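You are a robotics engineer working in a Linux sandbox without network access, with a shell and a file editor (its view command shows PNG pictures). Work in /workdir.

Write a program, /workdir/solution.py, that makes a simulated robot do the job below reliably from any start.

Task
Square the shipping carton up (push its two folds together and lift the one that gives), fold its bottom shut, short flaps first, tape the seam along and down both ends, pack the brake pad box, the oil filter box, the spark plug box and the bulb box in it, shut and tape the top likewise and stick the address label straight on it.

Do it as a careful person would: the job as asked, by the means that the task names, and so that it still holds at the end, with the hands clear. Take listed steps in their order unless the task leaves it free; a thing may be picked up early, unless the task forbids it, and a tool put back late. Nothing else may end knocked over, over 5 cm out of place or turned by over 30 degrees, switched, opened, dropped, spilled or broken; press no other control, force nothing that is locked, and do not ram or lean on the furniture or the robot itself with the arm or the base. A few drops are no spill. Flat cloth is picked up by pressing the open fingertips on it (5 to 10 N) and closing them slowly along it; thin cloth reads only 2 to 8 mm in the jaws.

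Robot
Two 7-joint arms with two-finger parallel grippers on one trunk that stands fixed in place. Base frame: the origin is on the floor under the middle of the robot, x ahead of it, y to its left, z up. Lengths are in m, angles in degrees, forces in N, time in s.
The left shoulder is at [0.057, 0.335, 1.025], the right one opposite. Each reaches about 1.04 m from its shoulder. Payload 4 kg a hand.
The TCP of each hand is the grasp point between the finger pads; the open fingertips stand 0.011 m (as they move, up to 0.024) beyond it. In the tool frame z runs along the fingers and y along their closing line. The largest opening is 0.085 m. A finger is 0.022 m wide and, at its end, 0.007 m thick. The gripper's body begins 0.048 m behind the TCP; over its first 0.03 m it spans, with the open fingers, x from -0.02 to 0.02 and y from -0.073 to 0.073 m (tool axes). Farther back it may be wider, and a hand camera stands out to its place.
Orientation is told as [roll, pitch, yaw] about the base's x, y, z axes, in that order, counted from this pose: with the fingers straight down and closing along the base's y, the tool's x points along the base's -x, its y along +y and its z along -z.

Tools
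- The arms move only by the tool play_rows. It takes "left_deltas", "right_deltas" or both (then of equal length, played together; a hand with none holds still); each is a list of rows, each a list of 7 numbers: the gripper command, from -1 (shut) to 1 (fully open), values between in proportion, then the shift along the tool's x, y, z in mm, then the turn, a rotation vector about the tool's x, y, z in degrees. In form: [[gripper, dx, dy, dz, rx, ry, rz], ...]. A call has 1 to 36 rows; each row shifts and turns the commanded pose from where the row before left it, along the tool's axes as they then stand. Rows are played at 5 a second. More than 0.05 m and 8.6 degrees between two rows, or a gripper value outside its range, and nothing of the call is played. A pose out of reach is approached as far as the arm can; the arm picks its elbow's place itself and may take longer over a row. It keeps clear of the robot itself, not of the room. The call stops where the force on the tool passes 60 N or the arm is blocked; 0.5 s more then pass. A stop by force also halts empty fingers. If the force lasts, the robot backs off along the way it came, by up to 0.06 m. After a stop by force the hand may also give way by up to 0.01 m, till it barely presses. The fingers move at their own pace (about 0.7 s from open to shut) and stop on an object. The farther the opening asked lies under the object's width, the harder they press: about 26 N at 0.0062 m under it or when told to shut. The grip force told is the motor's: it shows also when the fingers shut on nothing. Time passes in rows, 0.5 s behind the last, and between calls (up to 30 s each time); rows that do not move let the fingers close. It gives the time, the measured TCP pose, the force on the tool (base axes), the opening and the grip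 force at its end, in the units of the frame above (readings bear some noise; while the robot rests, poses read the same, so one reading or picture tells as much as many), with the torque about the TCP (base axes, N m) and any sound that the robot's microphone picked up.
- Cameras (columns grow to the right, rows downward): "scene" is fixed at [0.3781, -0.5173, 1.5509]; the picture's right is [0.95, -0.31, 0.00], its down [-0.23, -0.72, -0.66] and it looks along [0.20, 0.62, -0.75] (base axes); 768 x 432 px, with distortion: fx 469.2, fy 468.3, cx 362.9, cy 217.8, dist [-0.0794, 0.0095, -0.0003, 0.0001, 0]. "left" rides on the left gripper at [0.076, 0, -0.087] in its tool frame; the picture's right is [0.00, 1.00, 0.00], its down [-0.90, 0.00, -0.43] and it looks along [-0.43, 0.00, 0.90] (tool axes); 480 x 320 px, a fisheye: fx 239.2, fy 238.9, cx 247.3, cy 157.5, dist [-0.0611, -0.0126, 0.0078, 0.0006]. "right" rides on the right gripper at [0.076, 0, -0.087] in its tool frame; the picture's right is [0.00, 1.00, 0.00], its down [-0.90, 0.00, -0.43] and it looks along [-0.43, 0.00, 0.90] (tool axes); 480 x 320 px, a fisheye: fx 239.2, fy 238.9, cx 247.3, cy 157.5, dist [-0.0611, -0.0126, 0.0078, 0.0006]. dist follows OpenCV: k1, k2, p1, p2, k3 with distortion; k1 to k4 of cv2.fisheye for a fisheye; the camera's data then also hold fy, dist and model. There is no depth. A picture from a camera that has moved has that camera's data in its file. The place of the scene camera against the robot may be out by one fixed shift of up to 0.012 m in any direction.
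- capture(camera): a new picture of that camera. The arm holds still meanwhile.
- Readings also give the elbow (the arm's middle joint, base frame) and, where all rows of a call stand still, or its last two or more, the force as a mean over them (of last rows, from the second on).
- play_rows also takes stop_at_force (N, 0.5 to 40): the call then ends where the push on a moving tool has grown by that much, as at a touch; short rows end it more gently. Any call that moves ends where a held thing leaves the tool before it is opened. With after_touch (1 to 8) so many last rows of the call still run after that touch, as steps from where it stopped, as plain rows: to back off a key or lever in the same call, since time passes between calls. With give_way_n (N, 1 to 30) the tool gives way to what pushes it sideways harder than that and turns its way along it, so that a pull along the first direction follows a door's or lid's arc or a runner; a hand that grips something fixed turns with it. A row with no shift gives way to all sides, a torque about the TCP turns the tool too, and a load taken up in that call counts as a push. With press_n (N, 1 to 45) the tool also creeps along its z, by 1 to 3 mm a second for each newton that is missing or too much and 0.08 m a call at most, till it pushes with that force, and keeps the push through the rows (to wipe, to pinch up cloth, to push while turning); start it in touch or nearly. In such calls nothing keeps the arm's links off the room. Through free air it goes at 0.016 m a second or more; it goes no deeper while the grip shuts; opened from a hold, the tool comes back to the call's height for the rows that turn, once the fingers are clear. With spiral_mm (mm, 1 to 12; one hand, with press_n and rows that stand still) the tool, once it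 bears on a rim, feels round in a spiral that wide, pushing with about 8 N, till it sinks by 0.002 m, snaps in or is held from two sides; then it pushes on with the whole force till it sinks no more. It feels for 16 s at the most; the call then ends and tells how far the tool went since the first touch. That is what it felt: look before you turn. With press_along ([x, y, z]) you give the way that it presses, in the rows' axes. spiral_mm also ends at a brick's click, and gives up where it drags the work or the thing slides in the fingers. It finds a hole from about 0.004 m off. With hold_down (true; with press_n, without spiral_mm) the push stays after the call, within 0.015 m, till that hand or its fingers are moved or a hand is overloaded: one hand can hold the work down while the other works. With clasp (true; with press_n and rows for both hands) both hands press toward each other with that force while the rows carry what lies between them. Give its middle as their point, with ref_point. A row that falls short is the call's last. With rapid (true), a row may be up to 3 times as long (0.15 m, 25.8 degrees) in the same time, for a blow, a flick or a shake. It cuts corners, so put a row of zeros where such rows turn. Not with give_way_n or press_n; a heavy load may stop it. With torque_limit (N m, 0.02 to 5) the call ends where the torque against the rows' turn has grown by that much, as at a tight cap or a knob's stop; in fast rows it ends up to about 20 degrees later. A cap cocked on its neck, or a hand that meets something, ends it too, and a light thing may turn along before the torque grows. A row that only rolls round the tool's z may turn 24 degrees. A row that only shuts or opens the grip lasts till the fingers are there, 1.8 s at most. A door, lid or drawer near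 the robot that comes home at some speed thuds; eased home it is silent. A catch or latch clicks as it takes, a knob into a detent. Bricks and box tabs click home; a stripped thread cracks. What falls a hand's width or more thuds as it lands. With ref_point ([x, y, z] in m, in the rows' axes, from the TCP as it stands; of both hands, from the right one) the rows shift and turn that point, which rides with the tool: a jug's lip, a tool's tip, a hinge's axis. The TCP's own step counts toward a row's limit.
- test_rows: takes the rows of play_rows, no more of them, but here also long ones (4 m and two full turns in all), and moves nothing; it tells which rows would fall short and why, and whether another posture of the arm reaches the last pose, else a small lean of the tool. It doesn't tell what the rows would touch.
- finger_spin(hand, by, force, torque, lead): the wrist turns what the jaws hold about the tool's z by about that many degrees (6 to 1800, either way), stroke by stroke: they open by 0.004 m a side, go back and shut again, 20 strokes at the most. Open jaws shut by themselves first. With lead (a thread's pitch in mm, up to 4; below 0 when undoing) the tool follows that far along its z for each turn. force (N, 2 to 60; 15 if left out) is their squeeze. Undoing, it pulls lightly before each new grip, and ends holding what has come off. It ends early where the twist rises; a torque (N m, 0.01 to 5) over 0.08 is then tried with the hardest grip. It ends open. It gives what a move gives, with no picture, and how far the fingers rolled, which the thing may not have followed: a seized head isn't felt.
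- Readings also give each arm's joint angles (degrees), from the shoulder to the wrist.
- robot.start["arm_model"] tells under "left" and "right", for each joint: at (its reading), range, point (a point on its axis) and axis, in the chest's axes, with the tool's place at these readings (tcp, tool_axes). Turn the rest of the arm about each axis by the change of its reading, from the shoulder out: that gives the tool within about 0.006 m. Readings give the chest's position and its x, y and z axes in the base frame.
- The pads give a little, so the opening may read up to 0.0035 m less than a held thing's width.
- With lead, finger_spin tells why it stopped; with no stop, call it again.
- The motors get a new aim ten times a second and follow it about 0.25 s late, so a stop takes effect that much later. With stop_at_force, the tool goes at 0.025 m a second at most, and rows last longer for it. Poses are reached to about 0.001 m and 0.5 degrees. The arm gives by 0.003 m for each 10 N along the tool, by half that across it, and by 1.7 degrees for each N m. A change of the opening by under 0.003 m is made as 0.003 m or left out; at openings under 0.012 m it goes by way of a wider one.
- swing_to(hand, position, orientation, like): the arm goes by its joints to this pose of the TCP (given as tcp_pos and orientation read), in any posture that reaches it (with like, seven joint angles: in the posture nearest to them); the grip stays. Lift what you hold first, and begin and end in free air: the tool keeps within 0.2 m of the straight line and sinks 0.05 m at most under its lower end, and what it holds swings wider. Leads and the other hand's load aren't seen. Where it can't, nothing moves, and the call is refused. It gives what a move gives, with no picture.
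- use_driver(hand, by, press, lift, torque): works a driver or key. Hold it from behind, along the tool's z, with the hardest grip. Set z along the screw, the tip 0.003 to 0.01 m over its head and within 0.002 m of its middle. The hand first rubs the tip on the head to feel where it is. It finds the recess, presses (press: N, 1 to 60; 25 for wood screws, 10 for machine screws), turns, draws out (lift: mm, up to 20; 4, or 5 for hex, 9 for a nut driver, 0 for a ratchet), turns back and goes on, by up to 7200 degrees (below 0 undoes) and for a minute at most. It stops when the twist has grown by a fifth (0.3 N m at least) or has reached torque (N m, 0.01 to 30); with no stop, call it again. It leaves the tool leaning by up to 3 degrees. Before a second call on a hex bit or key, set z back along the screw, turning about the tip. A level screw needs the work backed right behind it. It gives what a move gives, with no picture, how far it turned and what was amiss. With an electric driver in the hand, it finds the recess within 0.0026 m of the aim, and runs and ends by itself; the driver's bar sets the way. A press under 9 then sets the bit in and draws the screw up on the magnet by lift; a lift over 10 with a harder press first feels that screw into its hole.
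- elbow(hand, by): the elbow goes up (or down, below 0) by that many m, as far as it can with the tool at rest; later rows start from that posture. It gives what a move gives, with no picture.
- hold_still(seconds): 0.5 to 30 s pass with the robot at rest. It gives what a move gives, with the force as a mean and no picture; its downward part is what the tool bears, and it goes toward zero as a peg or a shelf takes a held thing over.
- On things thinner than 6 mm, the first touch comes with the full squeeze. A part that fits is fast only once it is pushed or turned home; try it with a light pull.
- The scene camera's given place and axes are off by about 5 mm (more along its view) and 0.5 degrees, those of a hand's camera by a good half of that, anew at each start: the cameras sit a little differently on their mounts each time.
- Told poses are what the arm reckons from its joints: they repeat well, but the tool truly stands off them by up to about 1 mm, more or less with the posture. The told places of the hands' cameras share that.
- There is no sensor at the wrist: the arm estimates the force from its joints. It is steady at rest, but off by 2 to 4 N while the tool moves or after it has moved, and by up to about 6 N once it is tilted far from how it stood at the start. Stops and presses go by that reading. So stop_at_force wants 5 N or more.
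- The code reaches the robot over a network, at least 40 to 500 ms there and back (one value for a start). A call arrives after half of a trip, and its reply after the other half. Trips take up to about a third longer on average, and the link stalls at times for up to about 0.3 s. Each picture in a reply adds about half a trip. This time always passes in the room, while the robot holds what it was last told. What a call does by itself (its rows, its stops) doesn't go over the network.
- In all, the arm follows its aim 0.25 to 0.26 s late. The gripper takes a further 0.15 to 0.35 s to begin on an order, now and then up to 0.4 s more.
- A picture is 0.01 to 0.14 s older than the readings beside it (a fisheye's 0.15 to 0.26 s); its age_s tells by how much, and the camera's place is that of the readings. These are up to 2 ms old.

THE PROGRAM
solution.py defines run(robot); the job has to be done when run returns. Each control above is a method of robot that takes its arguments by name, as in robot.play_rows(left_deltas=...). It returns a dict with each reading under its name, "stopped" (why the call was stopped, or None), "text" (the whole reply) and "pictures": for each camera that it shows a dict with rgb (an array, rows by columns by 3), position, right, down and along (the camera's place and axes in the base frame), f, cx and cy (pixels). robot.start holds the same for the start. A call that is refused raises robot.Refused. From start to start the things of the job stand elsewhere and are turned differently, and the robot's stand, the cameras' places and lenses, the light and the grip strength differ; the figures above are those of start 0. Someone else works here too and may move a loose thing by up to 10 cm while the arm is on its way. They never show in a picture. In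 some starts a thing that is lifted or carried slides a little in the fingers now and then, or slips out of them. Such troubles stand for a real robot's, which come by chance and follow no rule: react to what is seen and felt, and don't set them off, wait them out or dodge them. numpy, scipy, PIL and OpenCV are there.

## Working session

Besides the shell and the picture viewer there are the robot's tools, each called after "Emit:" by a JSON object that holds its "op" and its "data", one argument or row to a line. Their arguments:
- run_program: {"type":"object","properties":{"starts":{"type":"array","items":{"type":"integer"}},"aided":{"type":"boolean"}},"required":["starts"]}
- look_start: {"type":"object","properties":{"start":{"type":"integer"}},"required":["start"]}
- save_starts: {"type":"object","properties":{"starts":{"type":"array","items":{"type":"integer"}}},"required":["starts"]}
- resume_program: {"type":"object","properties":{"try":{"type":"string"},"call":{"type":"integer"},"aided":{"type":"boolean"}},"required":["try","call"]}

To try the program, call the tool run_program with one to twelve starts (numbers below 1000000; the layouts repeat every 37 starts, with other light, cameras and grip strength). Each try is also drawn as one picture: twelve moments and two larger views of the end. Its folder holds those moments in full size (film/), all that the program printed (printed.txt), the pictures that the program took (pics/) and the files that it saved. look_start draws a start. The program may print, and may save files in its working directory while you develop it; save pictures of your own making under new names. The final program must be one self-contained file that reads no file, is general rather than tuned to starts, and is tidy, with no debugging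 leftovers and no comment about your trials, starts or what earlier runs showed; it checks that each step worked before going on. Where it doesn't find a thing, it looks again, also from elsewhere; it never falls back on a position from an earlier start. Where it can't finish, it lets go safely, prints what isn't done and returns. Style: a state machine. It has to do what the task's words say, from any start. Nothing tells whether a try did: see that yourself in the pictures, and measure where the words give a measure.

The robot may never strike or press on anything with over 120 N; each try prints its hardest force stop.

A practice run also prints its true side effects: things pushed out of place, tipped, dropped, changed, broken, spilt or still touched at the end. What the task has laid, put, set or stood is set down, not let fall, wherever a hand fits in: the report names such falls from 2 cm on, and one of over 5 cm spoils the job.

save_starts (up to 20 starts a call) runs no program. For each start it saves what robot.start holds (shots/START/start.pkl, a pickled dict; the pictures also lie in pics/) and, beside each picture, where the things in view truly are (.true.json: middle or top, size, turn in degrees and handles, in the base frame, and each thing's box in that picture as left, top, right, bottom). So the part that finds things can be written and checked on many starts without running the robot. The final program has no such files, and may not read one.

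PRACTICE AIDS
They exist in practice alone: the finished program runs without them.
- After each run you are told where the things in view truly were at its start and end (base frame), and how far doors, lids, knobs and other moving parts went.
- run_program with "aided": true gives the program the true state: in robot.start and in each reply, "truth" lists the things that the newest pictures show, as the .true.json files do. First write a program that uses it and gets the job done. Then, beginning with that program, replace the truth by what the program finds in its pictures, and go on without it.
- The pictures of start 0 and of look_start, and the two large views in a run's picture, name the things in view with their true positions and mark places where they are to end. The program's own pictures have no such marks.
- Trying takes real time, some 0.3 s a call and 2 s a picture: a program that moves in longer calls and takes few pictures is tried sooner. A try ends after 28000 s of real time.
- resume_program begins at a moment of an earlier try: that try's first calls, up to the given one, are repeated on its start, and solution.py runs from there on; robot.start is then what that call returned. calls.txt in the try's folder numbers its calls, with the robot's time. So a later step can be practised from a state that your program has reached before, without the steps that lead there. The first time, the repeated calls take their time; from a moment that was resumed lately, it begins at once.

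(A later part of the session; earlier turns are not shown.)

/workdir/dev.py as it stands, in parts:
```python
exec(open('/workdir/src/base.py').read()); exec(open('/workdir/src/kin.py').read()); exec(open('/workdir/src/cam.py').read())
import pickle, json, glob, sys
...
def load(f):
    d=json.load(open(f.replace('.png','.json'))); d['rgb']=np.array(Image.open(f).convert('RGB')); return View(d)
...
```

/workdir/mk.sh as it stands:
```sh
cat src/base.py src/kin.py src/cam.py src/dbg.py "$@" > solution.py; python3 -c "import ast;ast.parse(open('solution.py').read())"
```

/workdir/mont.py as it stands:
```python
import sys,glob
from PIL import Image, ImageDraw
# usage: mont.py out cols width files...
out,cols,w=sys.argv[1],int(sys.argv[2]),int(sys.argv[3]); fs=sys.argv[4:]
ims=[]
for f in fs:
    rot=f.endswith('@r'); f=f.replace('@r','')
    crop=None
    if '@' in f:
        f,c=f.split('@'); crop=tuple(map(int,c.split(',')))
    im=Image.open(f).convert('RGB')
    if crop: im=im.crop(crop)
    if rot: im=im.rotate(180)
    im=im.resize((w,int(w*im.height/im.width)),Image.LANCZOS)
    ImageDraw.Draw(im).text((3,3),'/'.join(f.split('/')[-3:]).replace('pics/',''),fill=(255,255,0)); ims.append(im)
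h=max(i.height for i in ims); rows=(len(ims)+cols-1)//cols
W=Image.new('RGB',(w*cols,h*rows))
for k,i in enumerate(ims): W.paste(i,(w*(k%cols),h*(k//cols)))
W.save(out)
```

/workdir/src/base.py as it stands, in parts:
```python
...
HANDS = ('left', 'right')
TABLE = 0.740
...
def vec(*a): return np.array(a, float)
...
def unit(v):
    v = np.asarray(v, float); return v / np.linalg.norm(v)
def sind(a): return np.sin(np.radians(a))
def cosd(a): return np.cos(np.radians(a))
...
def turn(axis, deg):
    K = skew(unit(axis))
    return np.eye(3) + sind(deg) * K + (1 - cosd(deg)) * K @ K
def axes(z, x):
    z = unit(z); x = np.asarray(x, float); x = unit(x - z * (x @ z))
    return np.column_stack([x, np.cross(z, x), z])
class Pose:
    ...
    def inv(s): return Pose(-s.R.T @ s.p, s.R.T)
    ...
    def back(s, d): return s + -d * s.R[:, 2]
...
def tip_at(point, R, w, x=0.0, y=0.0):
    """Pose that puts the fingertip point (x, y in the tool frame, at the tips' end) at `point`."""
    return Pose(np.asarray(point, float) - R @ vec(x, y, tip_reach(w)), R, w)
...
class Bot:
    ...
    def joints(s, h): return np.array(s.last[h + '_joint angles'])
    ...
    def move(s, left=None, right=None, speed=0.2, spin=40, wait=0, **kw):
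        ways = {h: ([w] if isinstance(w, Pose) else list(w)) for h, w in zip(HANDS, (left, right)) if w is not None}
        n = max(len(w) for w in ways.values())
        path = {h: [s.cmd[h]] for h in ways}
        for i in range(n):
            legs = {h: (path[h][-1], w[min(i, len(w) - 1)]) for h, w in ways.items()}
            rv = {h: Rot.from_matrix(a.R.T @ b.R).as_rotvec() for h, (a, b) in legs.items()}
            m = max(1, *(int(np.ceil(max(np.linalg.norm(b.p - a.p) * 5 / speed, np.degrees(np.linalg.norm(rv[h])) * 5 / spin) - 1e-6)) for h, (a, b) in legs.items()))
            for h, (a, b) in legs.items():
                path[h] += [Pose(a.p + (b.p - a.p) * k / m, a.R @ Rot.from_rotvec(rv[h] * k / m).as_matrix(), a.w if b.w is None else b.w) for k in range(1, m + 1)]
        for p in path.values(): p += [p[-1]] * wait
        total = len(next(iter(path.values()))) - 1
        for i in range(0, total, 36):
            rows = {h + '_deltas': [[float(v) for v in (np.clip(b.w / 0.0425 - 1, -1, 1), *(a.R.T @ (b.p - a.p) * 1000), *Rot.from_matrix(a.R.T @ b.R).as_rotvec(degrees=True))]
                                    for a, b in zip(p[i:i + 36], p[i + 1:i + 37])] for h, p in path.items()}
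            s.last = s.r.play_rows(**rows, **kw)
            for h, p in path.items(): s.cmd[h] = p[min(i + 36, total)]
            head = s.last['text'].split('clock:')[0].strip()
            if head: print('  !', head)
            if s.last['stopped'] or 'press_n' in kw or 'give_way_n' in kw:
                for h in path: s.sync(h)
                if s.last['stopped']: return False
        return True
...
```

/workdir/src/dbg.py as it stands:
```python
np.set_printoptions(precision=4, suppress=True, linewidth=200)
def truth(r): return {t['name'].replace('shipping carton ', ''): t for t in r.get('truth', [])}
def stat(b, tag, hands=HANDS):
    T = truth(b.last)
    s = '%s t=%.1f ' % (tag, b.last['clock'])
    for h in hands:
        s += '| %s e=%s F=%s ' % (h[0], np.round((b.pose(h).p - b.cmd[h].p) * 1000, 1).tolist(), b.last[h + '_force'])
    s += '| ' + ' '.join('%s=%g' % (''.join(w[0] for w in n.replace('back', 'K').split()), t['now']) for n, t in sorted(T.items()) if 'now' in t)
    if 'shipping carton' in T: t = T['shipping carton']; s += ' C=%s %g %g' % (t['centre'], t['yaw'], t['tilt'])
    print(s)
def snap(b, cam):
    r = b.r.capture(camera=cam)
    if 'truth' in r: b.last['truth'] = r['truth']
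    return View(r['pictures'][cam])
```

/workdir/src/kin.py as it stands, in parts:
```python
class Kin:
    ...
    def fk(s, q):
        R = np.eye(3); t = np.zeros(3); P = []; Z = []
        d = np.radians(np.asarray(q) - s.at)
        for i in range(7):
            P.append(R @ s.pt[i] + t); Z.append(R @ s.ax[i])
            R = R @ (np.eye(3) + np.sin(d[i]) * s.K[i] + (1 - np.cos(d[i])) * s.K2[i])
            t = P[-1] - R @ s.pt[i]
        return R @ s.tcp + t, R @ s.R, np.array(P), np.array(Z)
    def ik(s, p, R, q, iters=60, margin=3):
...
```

View /workdir/v/a.png

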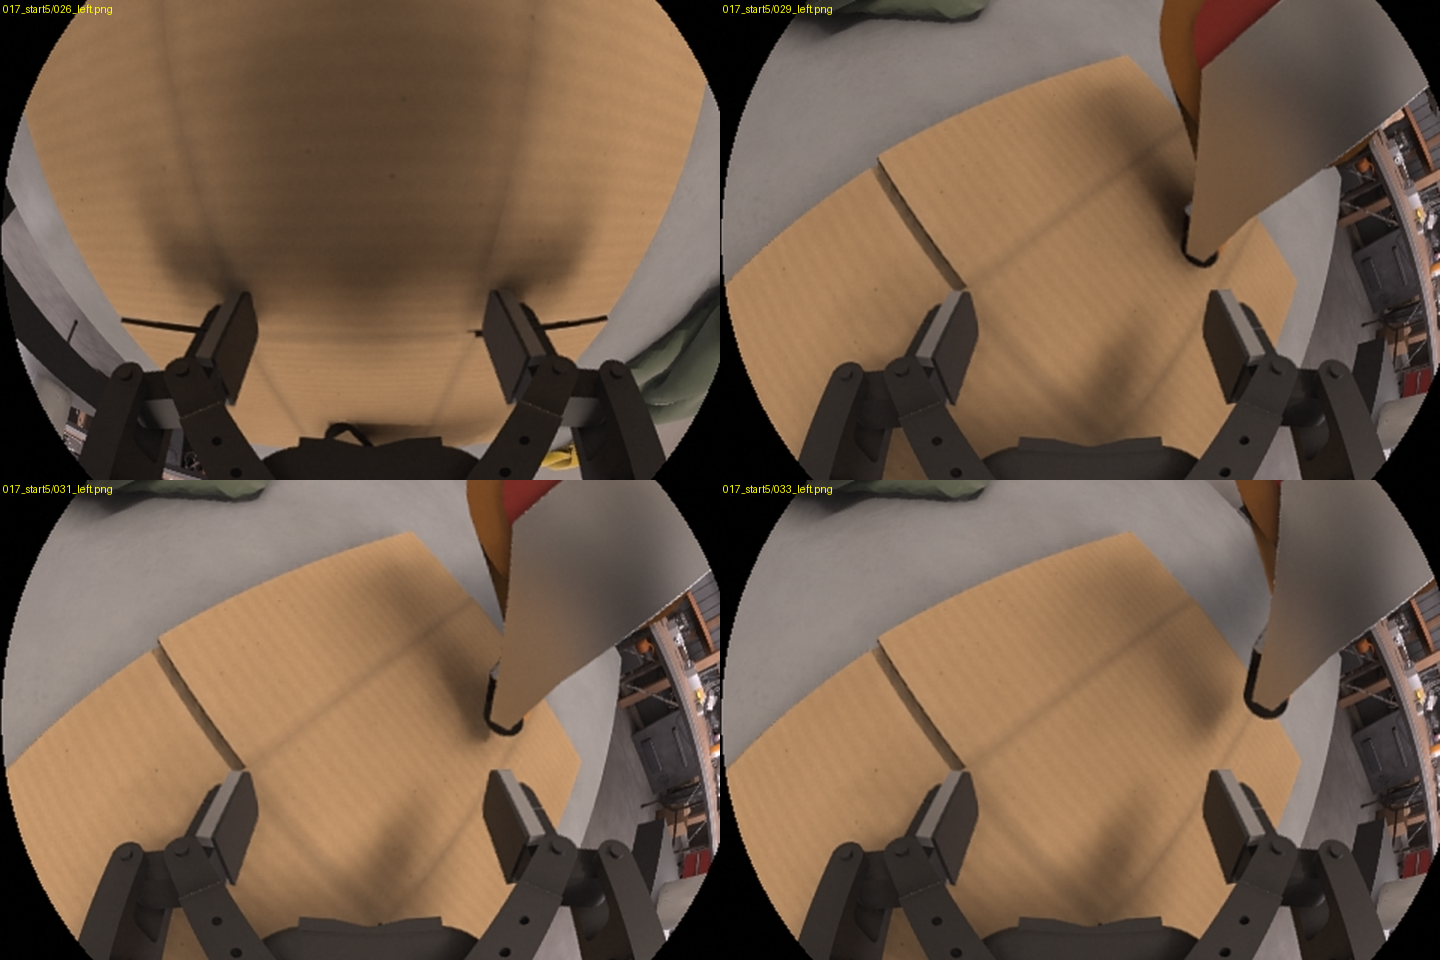

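```bash
cd /workdir; cat > exp/e6.py <<'E'
def pinch(side, t, p, w, a=0.085):
    s = vec(0, -cosd(t), sind(t)); n = vec(0, sind(t), cosd(t))
    return Pose(vec(-0.108, side * 0.11, 0.0035) + a * s + side * 0.00175 * n, axes(cosd(p) * X - sind(p) * s, s), w)
def run(robot):
    b = Bot(robot)
    snap(b, 'scene')
    C = Pose([0.6145, 0.010, TABLE])
    def LH(y, z, lean): return C @ tip_at([0, y, z], axes([0, -sind(lean), -cosd(lean)], Y), 0.05, x=-0.011)
    def RH(y, z, lean): return C @ tip_at([0, y, z], axes([0, sind(lean), -cosd(lean)], -Y), 0.05, x=-0.011)
    def both(t, f=None):
        sh = -np.interp(t, [10, 80], [0, 0.06])
        if f is None: f = np.interp(t, [2, 6, 15, 40, 90], [0.008, 0.014, 0.013, 0.007, 0.002])
        A = vec(0.11 + sh, 0.0035); Cc = A + vec(-0.22 - 0.15 * cosd(t), 0.15 * sind(t)); d = unit(A - Cc)
        return LH(A[0] - f * d[0], A[1], np.interp(t, [50, 100], [5, 30])) + np.interp(t, [50, 90], [0, 0.012]) * Z, RH(*(Cc + f * d), np.interp(t, [20, 90], [15, 0]))
    l, r = both(2, -0.01)
    b.move(left=l + 0.08 * Z, right=r + 0.08 * Z)
    b.move(left=[l, both(2)[0]], right=[r, both(2)[1]], speed=0.06)
    w = [both(t) for t in np.linspace(2, 108, 36)[1:]]
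    b.move(left=[x[0] for x in w], right=[x[1] for x in w]); stat(b, 'peak')
    b.last = robot.hold_still(seconds=5)
    w = [both(t, 0.0) for t in np.linspace(108, 40, 12)[1:]]
    b.move(right=[x[1] + -(0.06 - np.interp(t, [10, 80], [0, 0.06])) * Y for x, t in zip(w, np.linspace(108, 40, 12)[1:])]); stat(b, 'eased')
    b.move(left=b.cmd['left'] + vec(0, 0.01, 0.2), right=[b.cmd['right'] + vec(0, -0.02, 0.02), b.cmd['right'] + vec(0, -0.02, 0.12)]); stat(b, 'free')
    print(b.joints('left'), b.joints('right'))
    snap(b, 'scene')
E
sh mk.sh exp/e6.py
cat > t.py <<'E'
exec(open('dev.py').read()); exec(open('exp/e6.py').read())
st=pickle.load(open('shots/5/start.pkl','rb'))
K={h:Kin(st,h) for h in HANDS}
for cx,e,cy in ((0.56,0.42,-0.05),(0.61,0.42,-0.05),(0.69,0.52,0.0),(0.66,0.52,0.06)):
  for p in (18,30,40):
    C=Pose([cx,cy,TABLE]); S=Pose([e+0.095-0.078,0,TABLE+0.125],turn(Y,90))
    for h,side in zip(HANDS,(1,-1)):
        q=np.array([10*side,20,0,100,0,60,0.]); out=[]
        for P in (C@pinch(side,90,60,0),C@pinch(side,90,p,0),C@pinch(side,50,p,0).back(0.05),C@pinch(side,90,p,0),C@pinch(side,140,p,0),C@pinch(side,90,p,0),S@pinch(side,90,p,0)):
            q,ok=K[h].ik(P.p,P.R,q); out.append((ok,np.round(q).astype(int).tolist(),np.round(K[h].fk(q)[2][3],2).tolist()))
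        print(cx,p,h[0],[int(o[0]) for o in out],out[2][1:],out[4][1:],out[6][1][3])
E
python3 t.py
```

```text
0.56 18 l [1, 1, 1, 1, 0, 1, 1] ([125, 91, 66, 114, 6, 22, -72], [-0.18, -0.02, 1.02]) ([58, 88, 2, 142, -50, -114, -90], [0.29, -0.02, 1.04]) 56
0.56 18 r [1, 0, 0, 0, 1, 0, 1] ([69, 111, 5, 142, -74, -114, -111], [0.21, 0.03, 0.87]) ([53, 75, -24, 123, -77, -105, 42], [0.31, -0.01, 1.14]) 55
0.56 30 l [1, 1, 1, 1, 0, 1, 1] ([116, 76, 60, 107, 15, 33, -72], [-0.11, -0.04, 1.12]) ([53, 88, 11, 142, -30, -114, -87], [0.31, -0.0, 1.04]) 39
0.56 30 r [1, 0, 0, 0, 1, 0, 1] ([70, 123, 24, 142, -62, -114, -128], [0.19, -0.0, 0.79]) ([40, 77, -44, 116, -79, -114, 56], [0.38, -0.07, 1.13]) 39
0.56 40 l [1, 1, 1, 1, 0, 1, 0] ([106, 66, 51, 100, 20, 44, -70], [-0.04, -0.04, 1.19]) ([-45, 123, -70, 142, 5, -70, 57], [0.3, 0.59, 0.8]) 43
0.56 40 r [1, 0, 0, 0, 1, 0, 0] ([-77, 106, -84, 142, -48, -44, 94], [0.14, -0.73, 0.92]) ([35, 76, -51, 109, -84, -114, 64], [0.4, -0.1, 1.13]) 42
0.61 18 l [1, 1, 1, 1, 0, 1, 1] ([119, 93, 70, 112, -1, 16, -63], [-0.14, -0.04, 0.99]) ([46, 82, 5, 142, -33, -114, -79], [0.35, 0.03, 1.08]) 58
0.61 18 r [1, 0, 0, 0, 1, 0, 1] ([59, 105, 18, 142, -55, -114, -105], [0.27, 0.02, 0.91]) ([45, 74, -24, 120, -69, -105, 49], [0.35, -0.05, 1.14]) 55
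0.61 30 l [1, 1, 1, 1, 0, 1, 1] ([111, 78, 63, 105, 11, 28, -65], [-0.08, -0.06, 1.1]) ([-33, 123, -73, 142, 19, -92, 57], [0.35, 0.53, 0.8]) 39
0.61 30 r [1, 0, 0, 0, 1, 0, 1] ([-75, 123, -69, 142, -2, -50, 80], [0.14, -0.68, 0.8]) ([33, 77, -45, 112, -70, -114, 65], [0.41, -0.12, 1.12]) 39
0.61 40 l [1, 1, 1, 1, 0, 1, 0] ([102, 68, 54, 97, 17, 40, -64], [-0.01, -0.06, 1.17]) ([-40, 123, -81, 142, -5, -78, 62], [0.32, 0.57, 0.8]) 43
0.61 40 r [1, 1, 0, 1, 1, 1, 0] ([-66, 101, -84, 142, -35, -52, 75], [0.22, -0.71, 0.95]) ([30, 77, -52, 105, -76, -113, 73], [0.42, -0.13, 1.12]) 43
0.69 18 l [1, 1, 1, 1, 1, 1, 0] ([108, 96, 72, 116, -29, 2, -34], [-0.06, -0.07, 0.97]) ([49, 84, 34, 137, -19, -101, -97], [0.34, 0.02, 1.06]) 19
0.69 18 r [1, 1, 0, 1, 1, 1, 0] ([24, 75, -4, 142, -16, -114, -47], [0.43, -0.17, 1.13]) ([63, 69, 8, 106, -75, -70, 55], [0.24, 0.02, 1.17]) 19
0.69 30 l [1, 1, 1, 1, 1, 1, 0] ([102, 84, 70, 108, -10, 15, -42], [-0.02, -0.08, 1.07]) ([33, 74, 31, 138, 9, -103, -80], [0.4, 0.11, 1.14]) 24
0.69 30 r [1, 1, 0, 1, 1, 1, 0] ([-38, 119, -86, 142, -3, -89, 68], [0.34, -0.57, 0.82]) ([27, 82, -51, 96, -57, -112, 85], [0.43, -0.15, 1.09]) 26
0.69 40 l [1, 1, 1, 1, 1, 1, 0] ([95, 74, 64, 99, 2, 28, -46], [0.03, -0.07, 1.14]) ([19, 64, 24, 135, 31, -90, -68], [0.42, 0.21, 1.21]) 25
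0.69 40 r [1, 1, 0, 1, 1, 1, 0] ([-42, 87, -72, 142, -14, -69, 39], [0.37, -0.62, 1.05]) ([32, 76, -46, 88, -73, -103, 88], [0.41, -0.12, 1.13]) 30
0.66 18 l [1, 1, 1, 1, 0, 1, 0] ([104, 86, 57, 127, -62, -21, 1], [-0.03, -0.08, 1.05]) ([47, 97, 42, 142, -21, -114, -112], [0.35, 0.03, 0.97]) 19
0.66 18 r [1, 1, 0, 1, 1, 1, 0] ([35, 75, -12, 142, -32, -114, -49], [0.4, -0.1, 1.13]) ([64, 70, -1, 98, -81, -77, 64], [0.24, 0.02, 1.17]) 19
0.66 30 l [1, 1, 1, 1, 1, 1, 0] ([105, 84, 70, 121, -36, 5, -17], [-0.04, -0.08, 1.06]) ([-29, 77, -26, 141, 29, -86, -11], [0.42, 0.53, 1.12]) 25
0.66 30 r [1, 1, 0, 1, 1, 1, 0] ([-18, 122, -87, 142, 5, -108, 64], [0.4, -0.45, 0.81]) ([36, 83, -52, 88, -61, -113, 87], [0.4, -0.09, 1.08]) 25
0.66 40 l [1, 1, 1, 1, 1, 1, 0] ([101, 76, 70, 113, -18, 18, -28], [-0.01, -0.08, 1.12]) ([-17, 63, -4, 138, 41, -78, -39], [0.42, 0.44, 1.22]) 27
0.66 40 r [1, 1, 0, 1, 1, 1, 0] ([-29, 102, -86, 142, -20, -89, 51], [0.42, -0.54, 0.94]) ([36, 83, -56, 79, -67, -113, 93], [0.4, -0.09, 1.08]) 30
```

Emit:
{"op": "resume_program", "data": {
  "try": "runs/006_start5",
  "call": 2,
  "aided": true
}}

```text
start 5: the program ran to its end; ended at 42 s after 8 calls; force stops 0; side effects: none; picture: runs/018_start5/film.png
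truly, at the start (base frame, m): shipping carton middle [0.615, 0.01, 0.742], turned -90.0 degrees; brake pad box middle [0.491, 0.229, 0.755], turned 143.0 degrees; shipping carton inside top [0.572, 0.01, 0.818], turned -90.0 degrees; oil filter box middle [0.52, 0.335, 0.764], turned -102.0 degrees; spark plug box middle [0.605, 0.215, 0.753], turned -90.0 degrees; bulb box middle [0.61, 0.335, 0.759], turned -81.0 degrees; address label middle [0.762, 0.255, 0.815], turned -90.0 degrees; shipping carton back bottom flap middle [0.528, -0.14, 0.751], turned to 0.0 degrees (shut 90.0, open 0.0); shipping carton right bottom flap middle [0.532, -0.175, 0.744], turned to -0.0 degrees (shut 90.0, open 0.0); shipping carton front bottom flap middle [0.528, 0.01, 0.742], turned to 0.0 degrees (shut 90.0, open 0.0); shipping carton left bottom flap middle [0.532, 0.045, 0.748], turned to 0.0 degrees (shut 90.0, open 0.0); shipping carton back wall middle [0.614, -0.14, 0.751], turned to 178.0 degrees (shut 90.0, open 0.0); shipping carton right wall middle [0.614, -0.175, 0.744], turned to 2.0 degrees (shut 90.0, open 0.0); shipping carton left wall middle [0.615, 0.045, 0.748], turned to 2.0 degrees (shut 90.0, open 0.0); label feeder middle [0.765, 0.255, 0.777], turned -90.0 degrees; shipping carton back top flap middle [0.701, -0.14, 0.751], turned to 0.0 degrees (shut 90.0, open 0.0)
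truly, at the end (base frame, m): shipping carton middle [0.612, -0.051, 0.742], turned -90.0 degrees; brake pad box middle [0.491, 0.229, 0.755], turned 143.0 degrees; shipping carton inside top [0.57, -0.051, 0.818], turned -90.0 degrees; oil filter box middle [0.52, 0.335, 0.764], turned -102.0 degrees; spark plug box middle [0.605, 0.215, 0.753], turned -90.0 degrees; bulb box middle [0.61, 0.335, 0.759], turned -81.0 degrees; address label middle [0.762, 0.255, 0.815], turned -90.0 degrees; shipping carton left wall middle [0.612, 0.011, 0.801], turned to 48.7 degrees (shut 90.0, open 0.0); shipping carton left top flap middle [0.695, 0.012, 0.801], turned to -0.0 degrees (shut 90.0, open 0.0); shipping carton back wall middle [0.613, -0.15, 0.858], turned to 131.3 degrees (shut 90.0, open 0.0); shipping carton left bottom flap middle [0.53, 0.011, 0.801], turned to -0.0 degrees (shut 90.0, open 0.0); shipping carton right wall middle [0.613, -0.212, 0.799], turned to 48.7 degrees (shut 90.0, open 0.0); shipping carton back top flap middle [0.699, -0.149, 0.858], turned to 0.0 degrees (shut 90.0, open 0.0); shipping carton back bottom flap middle [0.527, -0.15, 0.858], turned to 0.0 degrees (shut 90.0, open 0.0); shipping carton right top flap middle [0.696, -0.211, 0.799], turned to -0.0 degrees (shut 90.0, open 0.0); shipping carton right bottom flap middle [0.531, -0.212, 0.799], turned to -0.0 degrees (shut 90.0, open 0.0)
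truly, parts that move: shipping carton back bottom flap turns from 90 (shut) to 0 (open) degrees: 0 at the start, 0 to 0 on the way, 0 at the end; shipping carton right bottom flap turns from 90 (shut) to 0 (open) degrees: -0 at the start, -0 to -0 on the way, -0 at the end; shipping carton front bottom flap turns from 90 (shut) to 0 (open) degrees: 0 at the start, 0 to 0 on the way, 0 at the end; shipping carton left bottom flap turns from 90 (shut) to 0 (open) degrees: 0 at the start, 0 to 0 on the way, -0 at the end; shipping carton back wall turns from 90 (shut) to 0 (open) degrees: 178 at the start, 53.6 to 178 on the way, 131.3 at the end; shipping carton right wall turns from 90 (shut) to 0 (open) degrees: 2 at the start, 2 to 126.4 on the way, 48.7 at the end; shipping carton left wall turns from 90 (shut) to 0 (open) degrees: 2 at the start, 2 to 126.4 on the way, 48.7 at the end; shipping carton back top flap turns from 90 (shut) to 0 (open) degrees: 0 at the start, 0 to 0 on the way, 0 at the end
peak t=30.4 | l e=[2.1, 6.1, -0.1] F=[-0.2, 8.1, -0.2] | r e=[0.3, -6.4, -1.8] F=[-0.4, -8.1, -0.1] | Kbf=0 Ktf=0 Kw=54.1 lbf=0 ltf=0 lw=125.9 rbf=-0 rtf=-0 rw=125.9 C=[0.615, -0.086, 0.761] -91 5
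eased t=38.9 | l e=[0.7, -0.1, -0.2] F=[0.4, 0.2, 0.5] | r e=[-0.4, -0.8, 0.0] F=[0.8, -0.5, 0.7] | Kw=131.5 ftf=0 lbf=-0 ltf=-0 lw=48.5 rbf=-0 rtf=-0 rw=48.5 C=[0.612, -0.051, 0.742] -90 0
free t=41.4 | l e=[0.0, 0.7, 0.0] F=[0.5, 0.1, 0.3] | r e=[-0.5, -0.6, 0.3] F=[1.0, 0.6, -0.1] | Kbf=0 Ktf=0 Kw=131.3 lbf=-0 ltf=-0 lw=48.7 rbf=-0 rtf=-0 rw=48.7 C=[0.612, -0.051, 0.742] -90 0
[ 16.2  39.6  14.3  72.5 -41.9  71.  -80.5] [ 10.4  37.9  27.5  68.8 -27.   80.1 -72.1]
```

```bash
cd /workdir; cat >> dev.py <<'E'
def truths(n):
    T={}
    for f in glob.glob('/workdir/shots/%d/pics/*.true.json'%n):
        for t in json.load(open(f))['things']: T[t['name']]=t
    return T
E
cat > t.py <<'E'
exec(open('dev.py').read())
for n in range(37):
    T=truths(n); c=T.get('shipping carton')
    if c is None: print(n,'no carton'); continue
    C=Pose(c['centre'],turn(Z,c['yaw']+90)); I=C.inv()
    s='%2d C %.3f %.3f %4.0f'%(n,*c['centre'][:2],c['yaw']+90)
    m=9
    for k in ('brake pad box','oil filter box','spark plug box','bulb box'):
        if k in T:
            t=T[k]; P=Pose(t['centre'],turn(Z,t['yaw'])); pts=I@(P@np.array([[a*t['size'][0]/2,b*t['size'][1]/2,0] for a in (-1,1) for b in (-1,1)]))
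            m=min(m,pts[:,1].min()-0.11)
    s+=' boxgap %.3f'%m
    if 'address label' in T: t=T['address label']; s+=' L %.3f %.3f %4.0f'%(*t['centre'][:2],t['yaw']+90)
    if 'red tape gun' in T:
        t=T['red tape gun']; R=turn(Z,t['yaw']); G=Pose(vec(*t['handles'][0])+R@vec(0.234,-0.0335,0),R)
        r=I@(G@vec(-0.103,0.0605,0)); h=I@(G@vec(-0.294,0.045,0))
        s+=' G %.3f %.3f %4.0f rollgap %.3f at x %.3f handlegap %.3f at %.3f'%(*G.p[:2],t['yaw'],-0.26-r[1]-0.052,r[0],-0.26-h[1],h[0])
    print(s)
E
python3 t.py
```

```text
 0 C 0.610 0.024    2 boxgap 0.033 L 0.765 0.247   -1
1 no carton
2 no carton
3 no carton
4 no carton
 5 C 0.615 0.010    0 boxgap 0.052 L 0.762 0.255    0
6 no carton
7 no carton
 8 C 0.624 0.096    0 boxgap 0.015 L 0.818 0.258   10
 9 C 0.586 0.041   -6 boxgap 0.023 L 0.778 0.213  -30
10 no carton
11 C 0.619 -0.017    3 boxgap 0.102 L 0.827 0.273   17
12 C 0.602 0.039    2 boxgap 0.033 L 0.735 0.224    9
13 no carton
14 C 0.561 -0.008    7 boxgap 0.091 L 0.770 0.264  -30
15 C 0.611 -0.008    3 boxgap 0.061 L 0.827 0.231  -10
16 C 0.605 0.014    0 boxgap 0.019 L 0.763 0.235   -8
17 no carton
18 C 0.564 -0.007   -1 boxgap 0.048 L 0.780 0.266    8
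19 C 0.569 -0.016    2 boxgap 0.044 L 0.768 0.211  -28
20 no carton
21 C 0.566 0.050    2 boxgap 0.020 L 0.771 0.314   -2
22 C 0.566 0.021   -4 boxgap 0.046 L 0.742 0.235   16
23 C 0.594 0.041    7 boxgap 0.033 L 0.742 0.256   11
24 no carton
25 C 0.564 0.030  -10 boxgap 0.009 L 0.754 0.231  -25
26 C 0.561 -0.008   -6 boxgap 0.041 L 0.739 0.279   -3
27 C 0.615 0.010    0 boxgap 0.017 L 0.753 0.240  -14
28 C 0.584 0.041   -9 boxgap 0.013 L 0.771 0.237   15
29 no carton
30 C 0.566 -0.015   -6 boxgap 0.037 L 0.759 0.270  -26
31 no carton
32 no carton
33 no carton
34 no carton
35 no carton
36 C 0.573 0.015   -4 boxgap 0.016 L 0.742 0.281  -10
```

```bash
cd /workdir; cat > t.py <<'E'
exec(open('dev.py').read())
for n in range(37):
    T=truths(n); c=T.get('shipping carton inside')
    if c is None: print(n,'no carton'); continue
    R=turn(Z,c['yaw']+90); C=Pose(vec(*c['top'])+R@vec(0.0425,0,0),R); I=C.inv()
    s='%2d C %.3f %.3f %3.0f'%(n,*C.p[:2],c['yaw']+90)
    if 'shipping carton' in T: continue
    m=9
    for k in ('brake pad box','oil filter box','spark plug box','bulb box'):
        if k in T:
            t=T[k]; P=Pose(t['centre'],turn(Z,t['yaw'])); pts=I@(P@np.array([[a*t['size'][0]/2,b*t['size'][1]/2,0] for a in (-1,1) for b in (-1,1)]))
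            m=min(m,pts[:,1].min()-0.11)
    s+=' bg %.3f'%m
    if 'address label' in T: t=T['address label']; s+=' L %.3f %.3f %3.0f'%(*t['centre'][:2],t['yaw']+90)
    if 'red tape gun' in T:
        t=T['red tape gun']; R=turn(Z,t['yaw']); G=Pose(vec(*t['handles'][0])+R@vec(0.234,-0.0335,0),R)
        r=I@(G@vec(-0.103,0.0605,0)); h=I@(G@vec(-0.294,0.045,0))
        s+=' G %.3f %.3f %3.0f rg %.3f x %.3f hg %.3f'%(*G.p[:2],t['yaw'],-0.26-r[1]-0.052,r[0],-0.26-h[1])
    print(s)
E
python3 t.py
```

```text
 1 C 0.572 0.008   1 bg 0.032 L 0.743 0.247   6
 2 C 0.608 0.010  -1 bg 0.052 L 0.758 0.217 -30
 3 C 0.612 0.017   1 bg 0.028 L 0.764 0.286   0
 4 C 0.664 0.010   0 bg 0.044 L 0.829 0.204  22
 6 C 0.598 0.062   0 bg 0.042 L 0.779 0.276   0
 7 C 0.664 0.010   0 bg 0.018 L 0.826 0.213  22
10 C 0.614 0.010   0 bg 0.050 L 0.762 0.255   0
13 C 0.644 0.032  -4 bg 0.035 L 0.819 0.282  17
17 C 0.586 0.126   1 bg 0.012 L 0.765 0.344  21
20 C 0.570 0.038   8 bg 0.033 L 0.784 0.194  -6
24 C 0.614 0.010   0 bg 0.044 L 0.725 0.218 -10
29 C 0.614 0.010   0 bg 0.015 L 0.771 0.219 -25
31 C 0.614 0.010   0 bg 0.067 L 0.762 0.255   0
32 C 0.691 0.020 -10 bg 0.029 L 0.861 0.202 -18
33 C 0.588 0.097 -12 bg 0.005 L 0.760 0.315  18
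34 C 0.588 0.042  -8 bg 0.017 L 0.770 0.284   6
35 C 0.614 0.010   0 bg 0.026 L 0.743 0.211 -17
```

```bash
cd /workdir; cat > exp/e6.py <<'E'
def run(robot):
    b = Bot(robot)
    snap(b, 'scene')
    C = Pose([0.6145, 0.010, TABLE]); W = 0.03
    def LH(y, z, lean): return C @ tip_at([0, y, z], axes([0, -sind(lean), -cosd(lean)], Y), 0.05, x=-0.011)
    def RH(y, z, lean): return C @ tip_at([0, y, z], axes([0, sind(lean), -cosd(lean)], X), W, y=W / 2)
    def both(t, f=None, down=0):
        sh = -np.interp(t, [10, 60], [0, 0.09])
        if f is None: f = np.interp(t, [2, 6, 15, 40, 80], [0.008, 0.014, 0.013, 0.007, 0.003])
        A = vec(0.11 + sh, 0.0035); Cc = A + vec(-0.22 - 0.15 * cosd(t), 0.15 * sind(t)); d = unit(A - Cc)
        return LH(A[0] - f * d[0], A[1], np.interp(t, [40, 80], [5, 22])), RH(*(Cc + f * d - vec(0, down)), 20)
    l, r = both(2, -0.01)
    b.move(left=l + 0.08 * Z, right=r + 0.08 * Z)
    b.move(left=[l, both(2)[0]], right=[r, both(2)[1]], speed=0.06)
    w = [both(t) for t in np.linspace(2, 80, 27)[1:]]
    b.move(left=[x[0] for x in w], right=[x[1] for x in w]); stat(b, 'open')
    b.move(right=both(92, down=0.018)[1], speed=0.04); stat(b, 'pressed')
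    b.move(left=b.cmd['left'] + vec(0, 0.06, 0.22)); stat(b, 'left away')
    for top in (130, 140, 150):
        b.move(right=[both(t, down=np.interp(t, [92, 140], [0.018, 0.012]))[1] for t in np.linspace(92, top, 12)]); stat(b, 'peak')
        b.move(right=[both(t, down=np.interp(t, [92, 140], [0.012, 0.012]))[1] for t in np.linspace(top, 90, 12)]); stat(b, 'back')
        b.move(right=[both(90, down=-0.002)[1], both(70, down=-0.02)[1]], speed=0.04); stat(b, 'free')
        b.last = robot.hold_still(seconds=5); stat(b, 'later', [])
        t = truth(b.last)['right wall']['now']
        if t > 87: break
        b.move(right=[both(t - 4, down=-0.02)[1], both(t - 4, down=0.003)[1], both(t, down=0.018)[1]], speed=0.05)
        b.move(right=[both(t, down=0.018)[1] for t in np.linspace(t, 92, 5)])
E
sh mk.sh exp/e6.py
python3 - <<'E'
s=open('/workdir/src/dbg.py').read()
s=s.replace("for n, t in sorted(T.items()) if 'now' in t)","for n, t in sorted(T.items()) if abs(t.get('now', 0)) > 0.5)")
open('/workdir/src/dbg.py','w').write(s)
E
sh mk.sh exp/e6.py
```

```text
(no output)
```

Emit:
{"op": "resume_program", "data": {
  "try": "runs/006_start5",
  "call": 2,
  "aided": true
}}

```text
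start 5: the program ran to its end; ended at 66 s after 16 calls; force stops 0; side effects: pk carton back is still touched; picture: runs/019_start5/film.png
truly, at the start (base frame, m): shipping carton middle [0.615, 0.01, 0.742], turned -90.0 degrees; brake pad box middle [0.491, 0.229, 0.755], turned 143.0 degrees; shipping carton inside top [0.572, 0.01, 0.818], turned -90.0 degrees; oil filter box middle [0.52, 0.335, 0.764], turned -102.0 degrees; spark plug box middle [0.605, 0.215, 0.753], turned -90.0 degrees; bulb box middle [0.61, 0.335, 0.759], turned -81.0 degrees; address label middle [0.762, 0.255, 0.815], turned -90.0 degrees; shipping carton back bottom flap middle [0.528, -0.14, 0.751], turned to 0.0 degrees (shut 90.0, open 0.0); shipping carton right bottom flap middle [0.532, -0.175, 0.744], turned to -0.0 degrees (shut 90.0, open 0.0); shipping carton front bottom flap middle [0.528, 0.01, 0.742], turned to 0.0 degrees (shut 90.0, open 0.0); shipping carton left bottom flap middle [0.532, 0.045, 0.748], turned to 0.0 degrees (shut 90.0, open 0.0); shipping carton back wall middle [0.614, -0.14, 0.751], turned to 178.0 degrees (shut 90.0, open 0.0); shipping carton right wall middle [0.614, -0.175, 0.744], turned to 2.0 degrees (shut 90.0, open 0.0); shipping carton left wall middle [0.615, 0.045, 0.748], turned to 2.0 degrees (shut 90.0, open 0.0); label feeder middle [0.765, 0.255, 0.777], turned -90.0 degrees; shipping carton back top flap middle [0.701, -0.14, 0.751], turned to 0.0 degrees (shut 90.0, open 0.0)
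truly, at the end (base frame, m): shipping carton middle [0.615, -0.077, 0.742], turned -90.0 degrees; brake pad box middle [0.491, 0.229, 0.755], turned 143.0 degrees; shipping carton inside top [0.573, -0.077, 0.818], turned -90.0 degrees; oil filter box middle [0.52, 0.335, 0.764], turned -102.0 degrees; spark plug box middle [0.605, 0.215, 0.753], turned -90.0 degrees; bulb box middle [0.61, 0.335, 0.759], turned -81.0 degrees; address label middle [0.762, 0.255, 0.815], turned -90.0 degrees; shipping carton left wall middle [0.615, 0.068, 0.81], turned to 115.6 degrees (shut 90.0, open 0.0); shipping carton back wall middle [0.615, -0.011, 0.881], turned to 64.4 degrees (shut 90.0, open 0.0); shipping carton left bottom flap middle [0.532, 0.067, 0.81], turned to -0.0 degrees (shut 90.0, open 0.0); shipping carton left top flap middle [0.697, 0.068, 0.81], turned to -0.0 degrees (shut 90.0, open 0.0); shipping carton back bottom flap middle [0.529, -0.012, 0.881], turned to 0.1 degrees (shut 90.0, open 0.0); shipping carton back top flap middle [0.701, -0.011, 0.881], turned to 0.1 degrees (shut 90.0, open 0.0); shipping carton right wall middle [0.615, -0.156, 0.812], turned to 115.6 degrees (shut 90.0, open 0.0); shipping carton right top flap middle [0.698, -0.155, 0.812], turned to 0.0 degrees (shut 90.0, open 0.0); shipping carton right bottom flap middle [0.533, -0.156, 0.812], turned to 0.0 degrees (shut 90.0, open 0.0)
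truly, parts that move: shipping carton back bottom flap turns from 90 (shut) to 0 (open) degrees: 0 at the start, 0 to 0.1 on the way, 0.1 at the end; shipping carton right bottom flap turns from 90 (shut) to 0 (open) degrees: -0 at the start, -0 to -0 on the way, 0 at the end; shipping carton front bottom flap turns from 90 (shut) to 0 (open) degrees: 0 at the start, 0 to 0 on the way, 0 at the end; shipping carton left bottom flap turns from 90 (shut) to 0 (open) degrees: 0 at the start, 0 to 0 on the way, -0 at the end; shipping carton back wall turns from 90 (shut) to 0 (open) degrees: 178 at the start, 45 to 178 on the way, 64.4 at the end; shipping carton right wall turns from 90 (shut) to 0 (open) degrees: 2 at the start, 2 to 135 on the way, 115.6 at the end; shipping carton left wall turns from 90 (shut) to 0 (open) degrees: 2 at the start, 2 to 135 on the way, 115.6 at the end; shipping carton back top flap turns from 90 (shut) to 0 (open) degrees: 0 at the start, 0 to 0.1 on the way, 0.1 at the end
open t=28.6 | l e=[2.6, 4.3, 5.3] F=[-1.1, 6.3, 8.6] | r e=[0.2, -1.1, 1.8] F=[1.2, -2.1, 2.5] | Kw=98.2 lw=81.8 rw=81.8 C=[0.616, -0.08, 0.745] -90 2
pressed t=30.8 | l e=[3.1, 5.9, 5.5] F=[-3.0, 10.4, 7.3] | r e=[1.0, -6.6, 13.7] F=[-4.8, -11.4, 19.2] | Kw=84.6 lw=95.4 rw=95.4 C=[0.617, -0.08, 0.746] -90 2
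left away t=32.7 | l e=[0.0, 0.0, 0.0] F=[0.4, -0.7, -0.8] | r e=[0.8, 3.8, 11.0] F=[0.7, -1.7, 2.1] | Kw=81.9 lw=98.1 rw=98.1 C=[0.616, -0.08, 0.742] -89 0
peak t=36.5 | l e=[3.3, 42.2, -7.4] F=[1.9, 27.8, 0.5] | r e=[4.4, -19.2, 12.2] F=[-3.0, -28.0, 7.5] | Kw=45 lw=135 rw=135 C=[0.62, -0.092, 0.753] -90 6
back t=39.6 | l e=[0.0, 0.1, -0.5] F=[-1.0, 0.2, 0.2] | r e=[0.9, 2.3, 10.7] F=[0.1, 0.3, 0.5] | Kw=80.7 lw=99.3 rw=99.3 C=[0.615, -0.096, 0.742] -90 0
free t=42.0 | l e=[0.0, 0.1, -0.5] F=[-0.9, 0.3, 0.2] | r e=[0.4, 2.6, 9.6] F=[0.8, 0.4, 0.0] | Kw=99.5 lw=80.5 rw=80.5 C=[0.615, -0.096, 0.742] -90 0
later t=47.7 | Kw=99.5 lw=80.5 rw=80.5 C=[0.615, -0.096, 0.742] -90 0
peak t=55.1 | l e=[-0.1, 0.1, -0.4] F=[-0.9, 0.0, 0.1] | r e=[3.4, 2.1, 17.6] F=[0.1, -2.8, 11.3] | Kw=45 lw=135 rw=135 C=[0.618, -0.067, 0.742] -90 0
back t=58.2 | l e=[0.0, 0.1, -0.4] F=[-0.9, 0.1, 0.6] | r e=[0.5, 2.8, 10.3] F=[-0.6, 0.2, -0.5] | Kw=64.4 lw=115.6 rw=115.7 C=[0.615, -0.077, 0.742] -90 0
free t=60.6 | l e=[0.0, 0.1, -0.4] F=[-0.9, 0.0, 0.7] | r e=[1.7, 2.5, 9.6] F=[0.9, -0.4, -1.2] | Kw=64.4 lw=115.6 rw=115.6 C=[0.615, -0.077, 0.742] -90 0
later t=66.3 | Kw=64.4 lw=115.6 rw=115.6 C=[0.615, -0.077, 0.742] -90 0
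```

```bash
cd /workdir; cat runs/019_start5/calls.txt; tail -7 runs/017_start5/calls.txt; python3 mont.py v/a.png 3 512 $(ls runs/019_start5/film/*.png | tail -9)
```

```text
1 8.5 s swing_to
2 17.0 s swing_to
3 17.2 s capture
4 20.3 s play_rows
5 22.8 s play_rows
6 28.6 s play_rows
7 30.8 s play_rows
8 32.7 s play_rows
9 36.5 s play_rows
10 39.6 s play_rows
11 42.0 s play_rows
12 47.7 s hold_still
13 50.4 s play_rows
14 52.1 s play_rows
15 55.1 s play_rows
16 58.2 s play_rows
17 60.6 s play_rows
18 66.3 s hold_still
17 38.2 s capture
18 42.9 s play_rows
19 43.0 s capture
20 44.7 s play_rows
21 44.9 s capture
22 47.2 s play_rows
23 47.4 s capture
```

View /workdir/v/a.png

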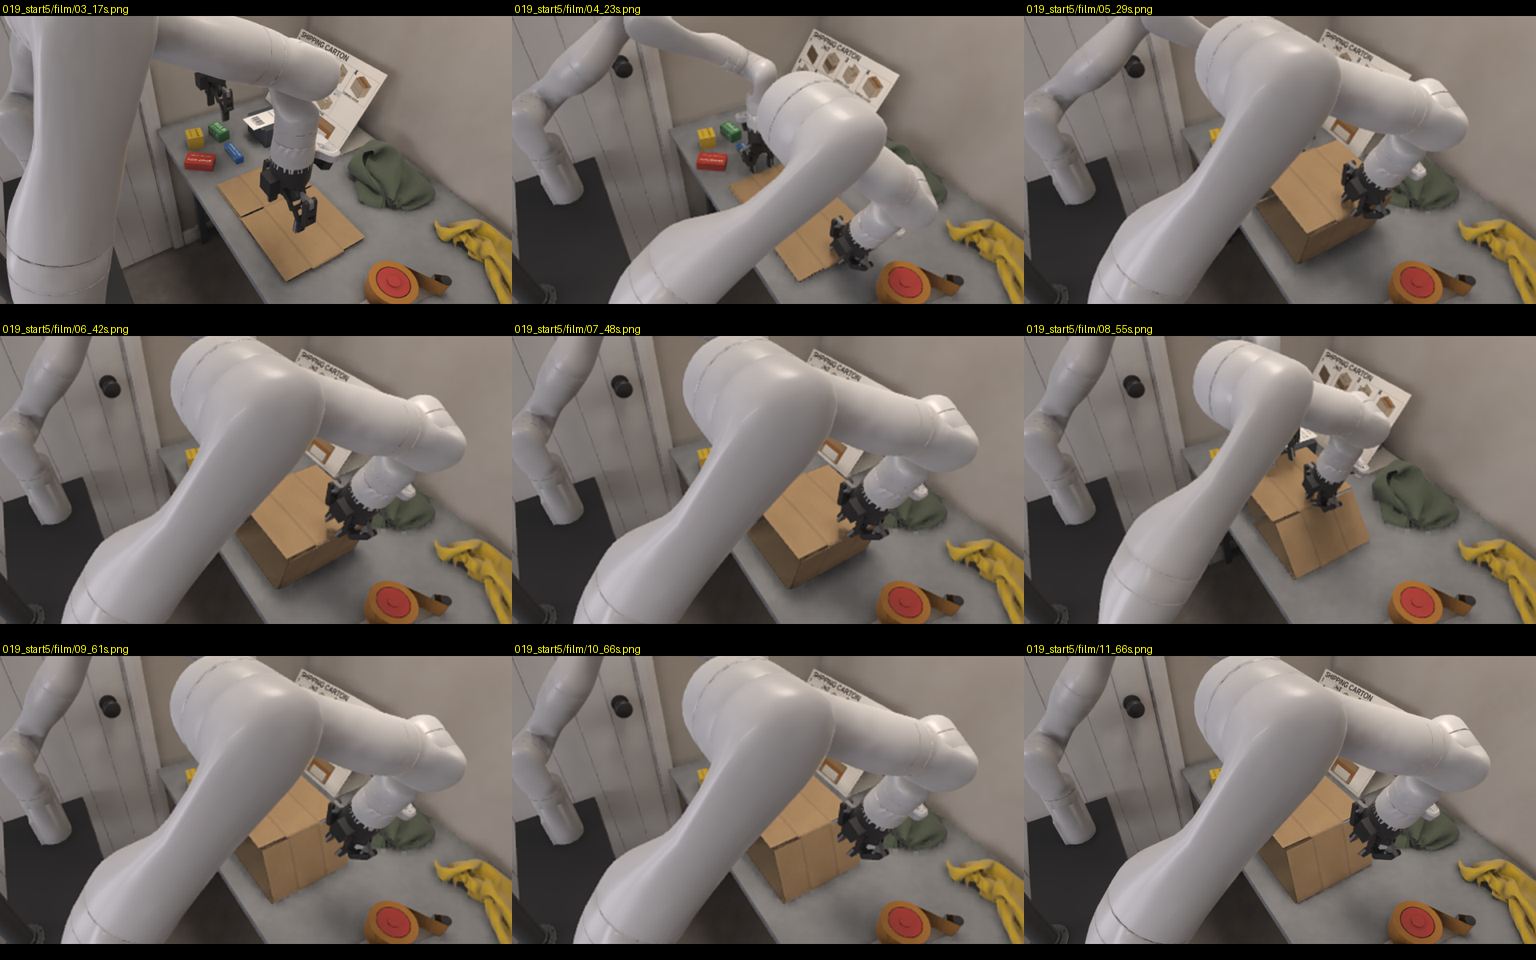

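```bash
cd /workdir; python3 - <<'E'
s=open('/workdir/src/base.py').read()
s=s.replace("if head: print('  !', head)","if head or s.last['stopped']: print('  !', head, s.last['stopped'], [(s.joints(h).tolist(), s.last[h + '_elbow']) for h in HANDS])")
open('/workdir/src/base.py','w').write(s)
E
cat > exp/t.py <<'E'
def run(robot):
    b = Bot(robot)
    print([(b.joints(h).tolist(), b.last[h + '_elbow']) for h in HANDS])
    b.move(left=b.cmd['left'] + vec(0, 0.06, 0.22)); stat(b, 'left away')
    print(b.last['text'])
E
sh mk.sh exp/t.py
```

```text
(no output)
```

Emit:
{"op": "resume_program", "data": {
  "try": "runs/019_start5",
  "call": 7,
  "aided": true
}}

```text
start 5: the program ran to its end; ended at 33 s after 1 calls; force stops 0; side effects: pk carton back is still touched; picture: runs/020_start5/film.png
truly, at the start (base frame, m): shipping carton middle [0.615, 0.01, 0.742], turned -90.0 degrees; brake pad box middle [0.491, 0.229, 0.755], turned 143.0 degrees; shipping carton inside top [0.572, 0.01, 0.818], turned -90.0 degrees; oil filter box middle [0.52, 0.335, 0.764], turned -102.0 degrees; spark plug box middle [0.605, 0.215, 0.753], turned -90.0 degrees; bulb box middle [0.61, 0.335, 0.759], turned -81.0 degrees; address label middle [0.762, 0.255, 0.815], turned -90.0 degrees; shipping carton back bottom flap middle [0.528, -0.14, 0.751], turned to 0.0 degrees (shut 90.0, open 0.0); shipping carton right bottom flap middle [0.532, -0.175, 0.744], turned to -0.0 degrees (shut 90.0, open 0.0); shipping carton front bottom flap middle [0.528, 0.01, 0.742], turned to 0.0 degrees (shut 90.0, open 0.0); shipping carton left bottom flap middle [0.532, 0.045, 0.748], turned to 0.0 degrees (shut 90.0, open 0.0); shipping carton back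 wall middle [0.614, -0.14, 0.751], turned to 178.0 degrees (shut 90.0, open 0.0); shipping carton right wall middle [0.614, -0.175, 0.744], turned to 2.0 degrees (shut 90.0, open 0.0); shipping carton left wall middle [0.615, 0.045, 0.748], turned to 2.0 degrees (shut 90.0, open 0.0); label feeder middle [0.765, 0.255, 0.777], turned -90.0 degrees; shipping carton back top flap middle [0.701, -0.14, 0.751], turned to 0.0 degrees (shut 90.0, open 0.0)
truly, at the end (base frame, m): shipping carton middle [0.616, -0.08, 0.742], turned -90.0 degrees; brake pad box middle [0.491, 0.229, 0.755], turned 143.0 degrees; shipping carton inside top [0.574, -0.081, 0.818], turned -90.0 degrees; oil filter box middle [0.52, 0.335, 0.764], turned -102.0 degrees; spark plug box middle [0.605, 0.215, 0.753], turned -90.0 degrees; bulb box middle [0.61, 0.335, 0.759], turned -81.0 degrees; address label middle [0.762, 0.255, 0.815], turned -90.0 degrees; shipping carton left wall middle [0.615, 0.041, 0.818], turned to 97.3 degrees (shut 90.0, open 0.0); shipping carton right wall middle [0.617, -0.182, 0.818], turned to 97.3 degrees (shut 90.0, open 0.0); shipping carton left bottom flap middle [0.533, 0.04, 0.818], turned to -0.0 degrees (shut 90.0, open 0.0); shipping carton left top flap middle [0.698, 0.042, 0.818], turned to -0.0 degrees (shut 90.0, open 0.0); shipping carton back wall middle [0.616, -0.061, 0.894], turned to 82.7 degrees (shut 90.0, open 0.0); shipping carton right bottom flap middle [0.534, -0.183, 0.818], turned to -0.0 degrees (shut 90.0, open 0.0); shipping carton right top flap middle [0.699, -0.182, 0.818], turned to -0.0 degrees (shut 90.0, open 0.0); shipping carton back bottom flap middle [0.53, -0.062, 0.894], turned to 0.1 degrees (shut 90.0, open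 0.0); shipping carton back top flap middle [0.702, -0.06, 0.894], turned to 0.1 degrees (shut 90.0, open 0.0)
truly, parts that move: shipping carton back bottom flap turns from 90 (shut) to 0 (open) degrees: 0 at the start, 0 to 0.1 on the way, 0.1 at the end; shipping carton right bottom flap turns from 90 (shut) to 0 (open) degrees: -0 at the start, -0 to -0 on the way, -0 at the end; shipping carton front bottom flap turns from 90 (shut) to 0 (open) degrees: 0 at the start, 0 to 0 on the way, 0 at the end; shipping carton left bottom flap turns from 90 (shut) to 0 (open) degrees: 0 at the start, 0 to 0 on the way, -0 at the end; shipping carton back wall turns from 90 (shut) to 0 (open) degrees: 178 at the start, 82.7 to 178 on the way, 82.7 at the end; shipping carton right wall turns from 90 (shut) to 0 (open) degrees: 2 at the start, 2 to 97.3 on the way, 97.3 at the end; shipping carton left wall turns from 90 (shut) to 0 (open) degrees: 2 at the start, 2 to 97.3 on the way, 97.3 at the end; shipping carton back top flap turns from 90 (shut) to 0 (open) degrees: 0 at the start, 0 to 0.1 on the way, 0.1 at the end
[([21.4, 55.9, 12.1, 78.2, -46.7, 49.4, -73.6], [0.387, 0.208, 1.2591]), ([4.1, 40.5, -0.5, 75.7, -21.4, 63.4, 5.1], [0.333, -0.3161, 1.3452])]
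  !  stopped in row 4 (right hand): the held thing left the tool; the commanded pose is now the measured one [([23.4, 46.2, 17.1, 75.5, -39.7, 60.9, -81.7], [0.342, 0.2141, 1.315]), ([4.0, 40.8, -1.4, 76.1, -22.4, 62.6, 5.7], [0.3349, -0.3162, 1.3429])]
left away t=32.5 | l e=[0.0, 0.0, 0.0] F=[0.0, 0.0, -1.8] | r e=[-0.2, 10.2, -2.3] F=[-0.1, -1.3, 3.4] | Kw=82.7 lw=97.3 rw=97.3 C=[0.616, -0.08, 0.742] -90 0
clock: 32.5
left_tcp_pos: [0.6152, 0.0702, 0.8715]
left_orientation: [0.3, -22.2, -90.0]
left_force: [0.0, 0.0, -1.8]
left_wrist_torque: [-0.15, -0.02, -0.15]
left_gripper_width: 0.0504
left_grasp_force: 0.1
left_joint angles: [23.4, 46.2, 17.1, 75.5, -39.7, 60.9, -81.7]
left_elbow: [0.342, 0.2141, 1.315]
right_tcp_pos: [0.6153, -0.1724, 0.912]
right_orientation: [-20.8, 0.5, -179.7]
right_force: [-0.1, -1.3, 3.4]
right_wrist_torque: [-0.07, -0.27, -0.07]
right_gripper_width: 0.0292
right_grasp_force: 0.8
right_joint angles: [4.0, 40.8, -1.4, 76.1, -22.4, 62.6, 5.7]
right_elbow: [0.3349, -0.3162, 1.3429]
left joints allow a turn about the tool's z of: [320.0, -100.0]
chest position: [0.0002, -0.0, 1.0248]
chest axes: [[1.0, 0.0, 0.0], [0.0, 1.0, 0.0], [0.0, 0.0, 1.0]]
stopped in row 4 (right hand): the held thing left the tool; the commanded pose is now the measured one
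```

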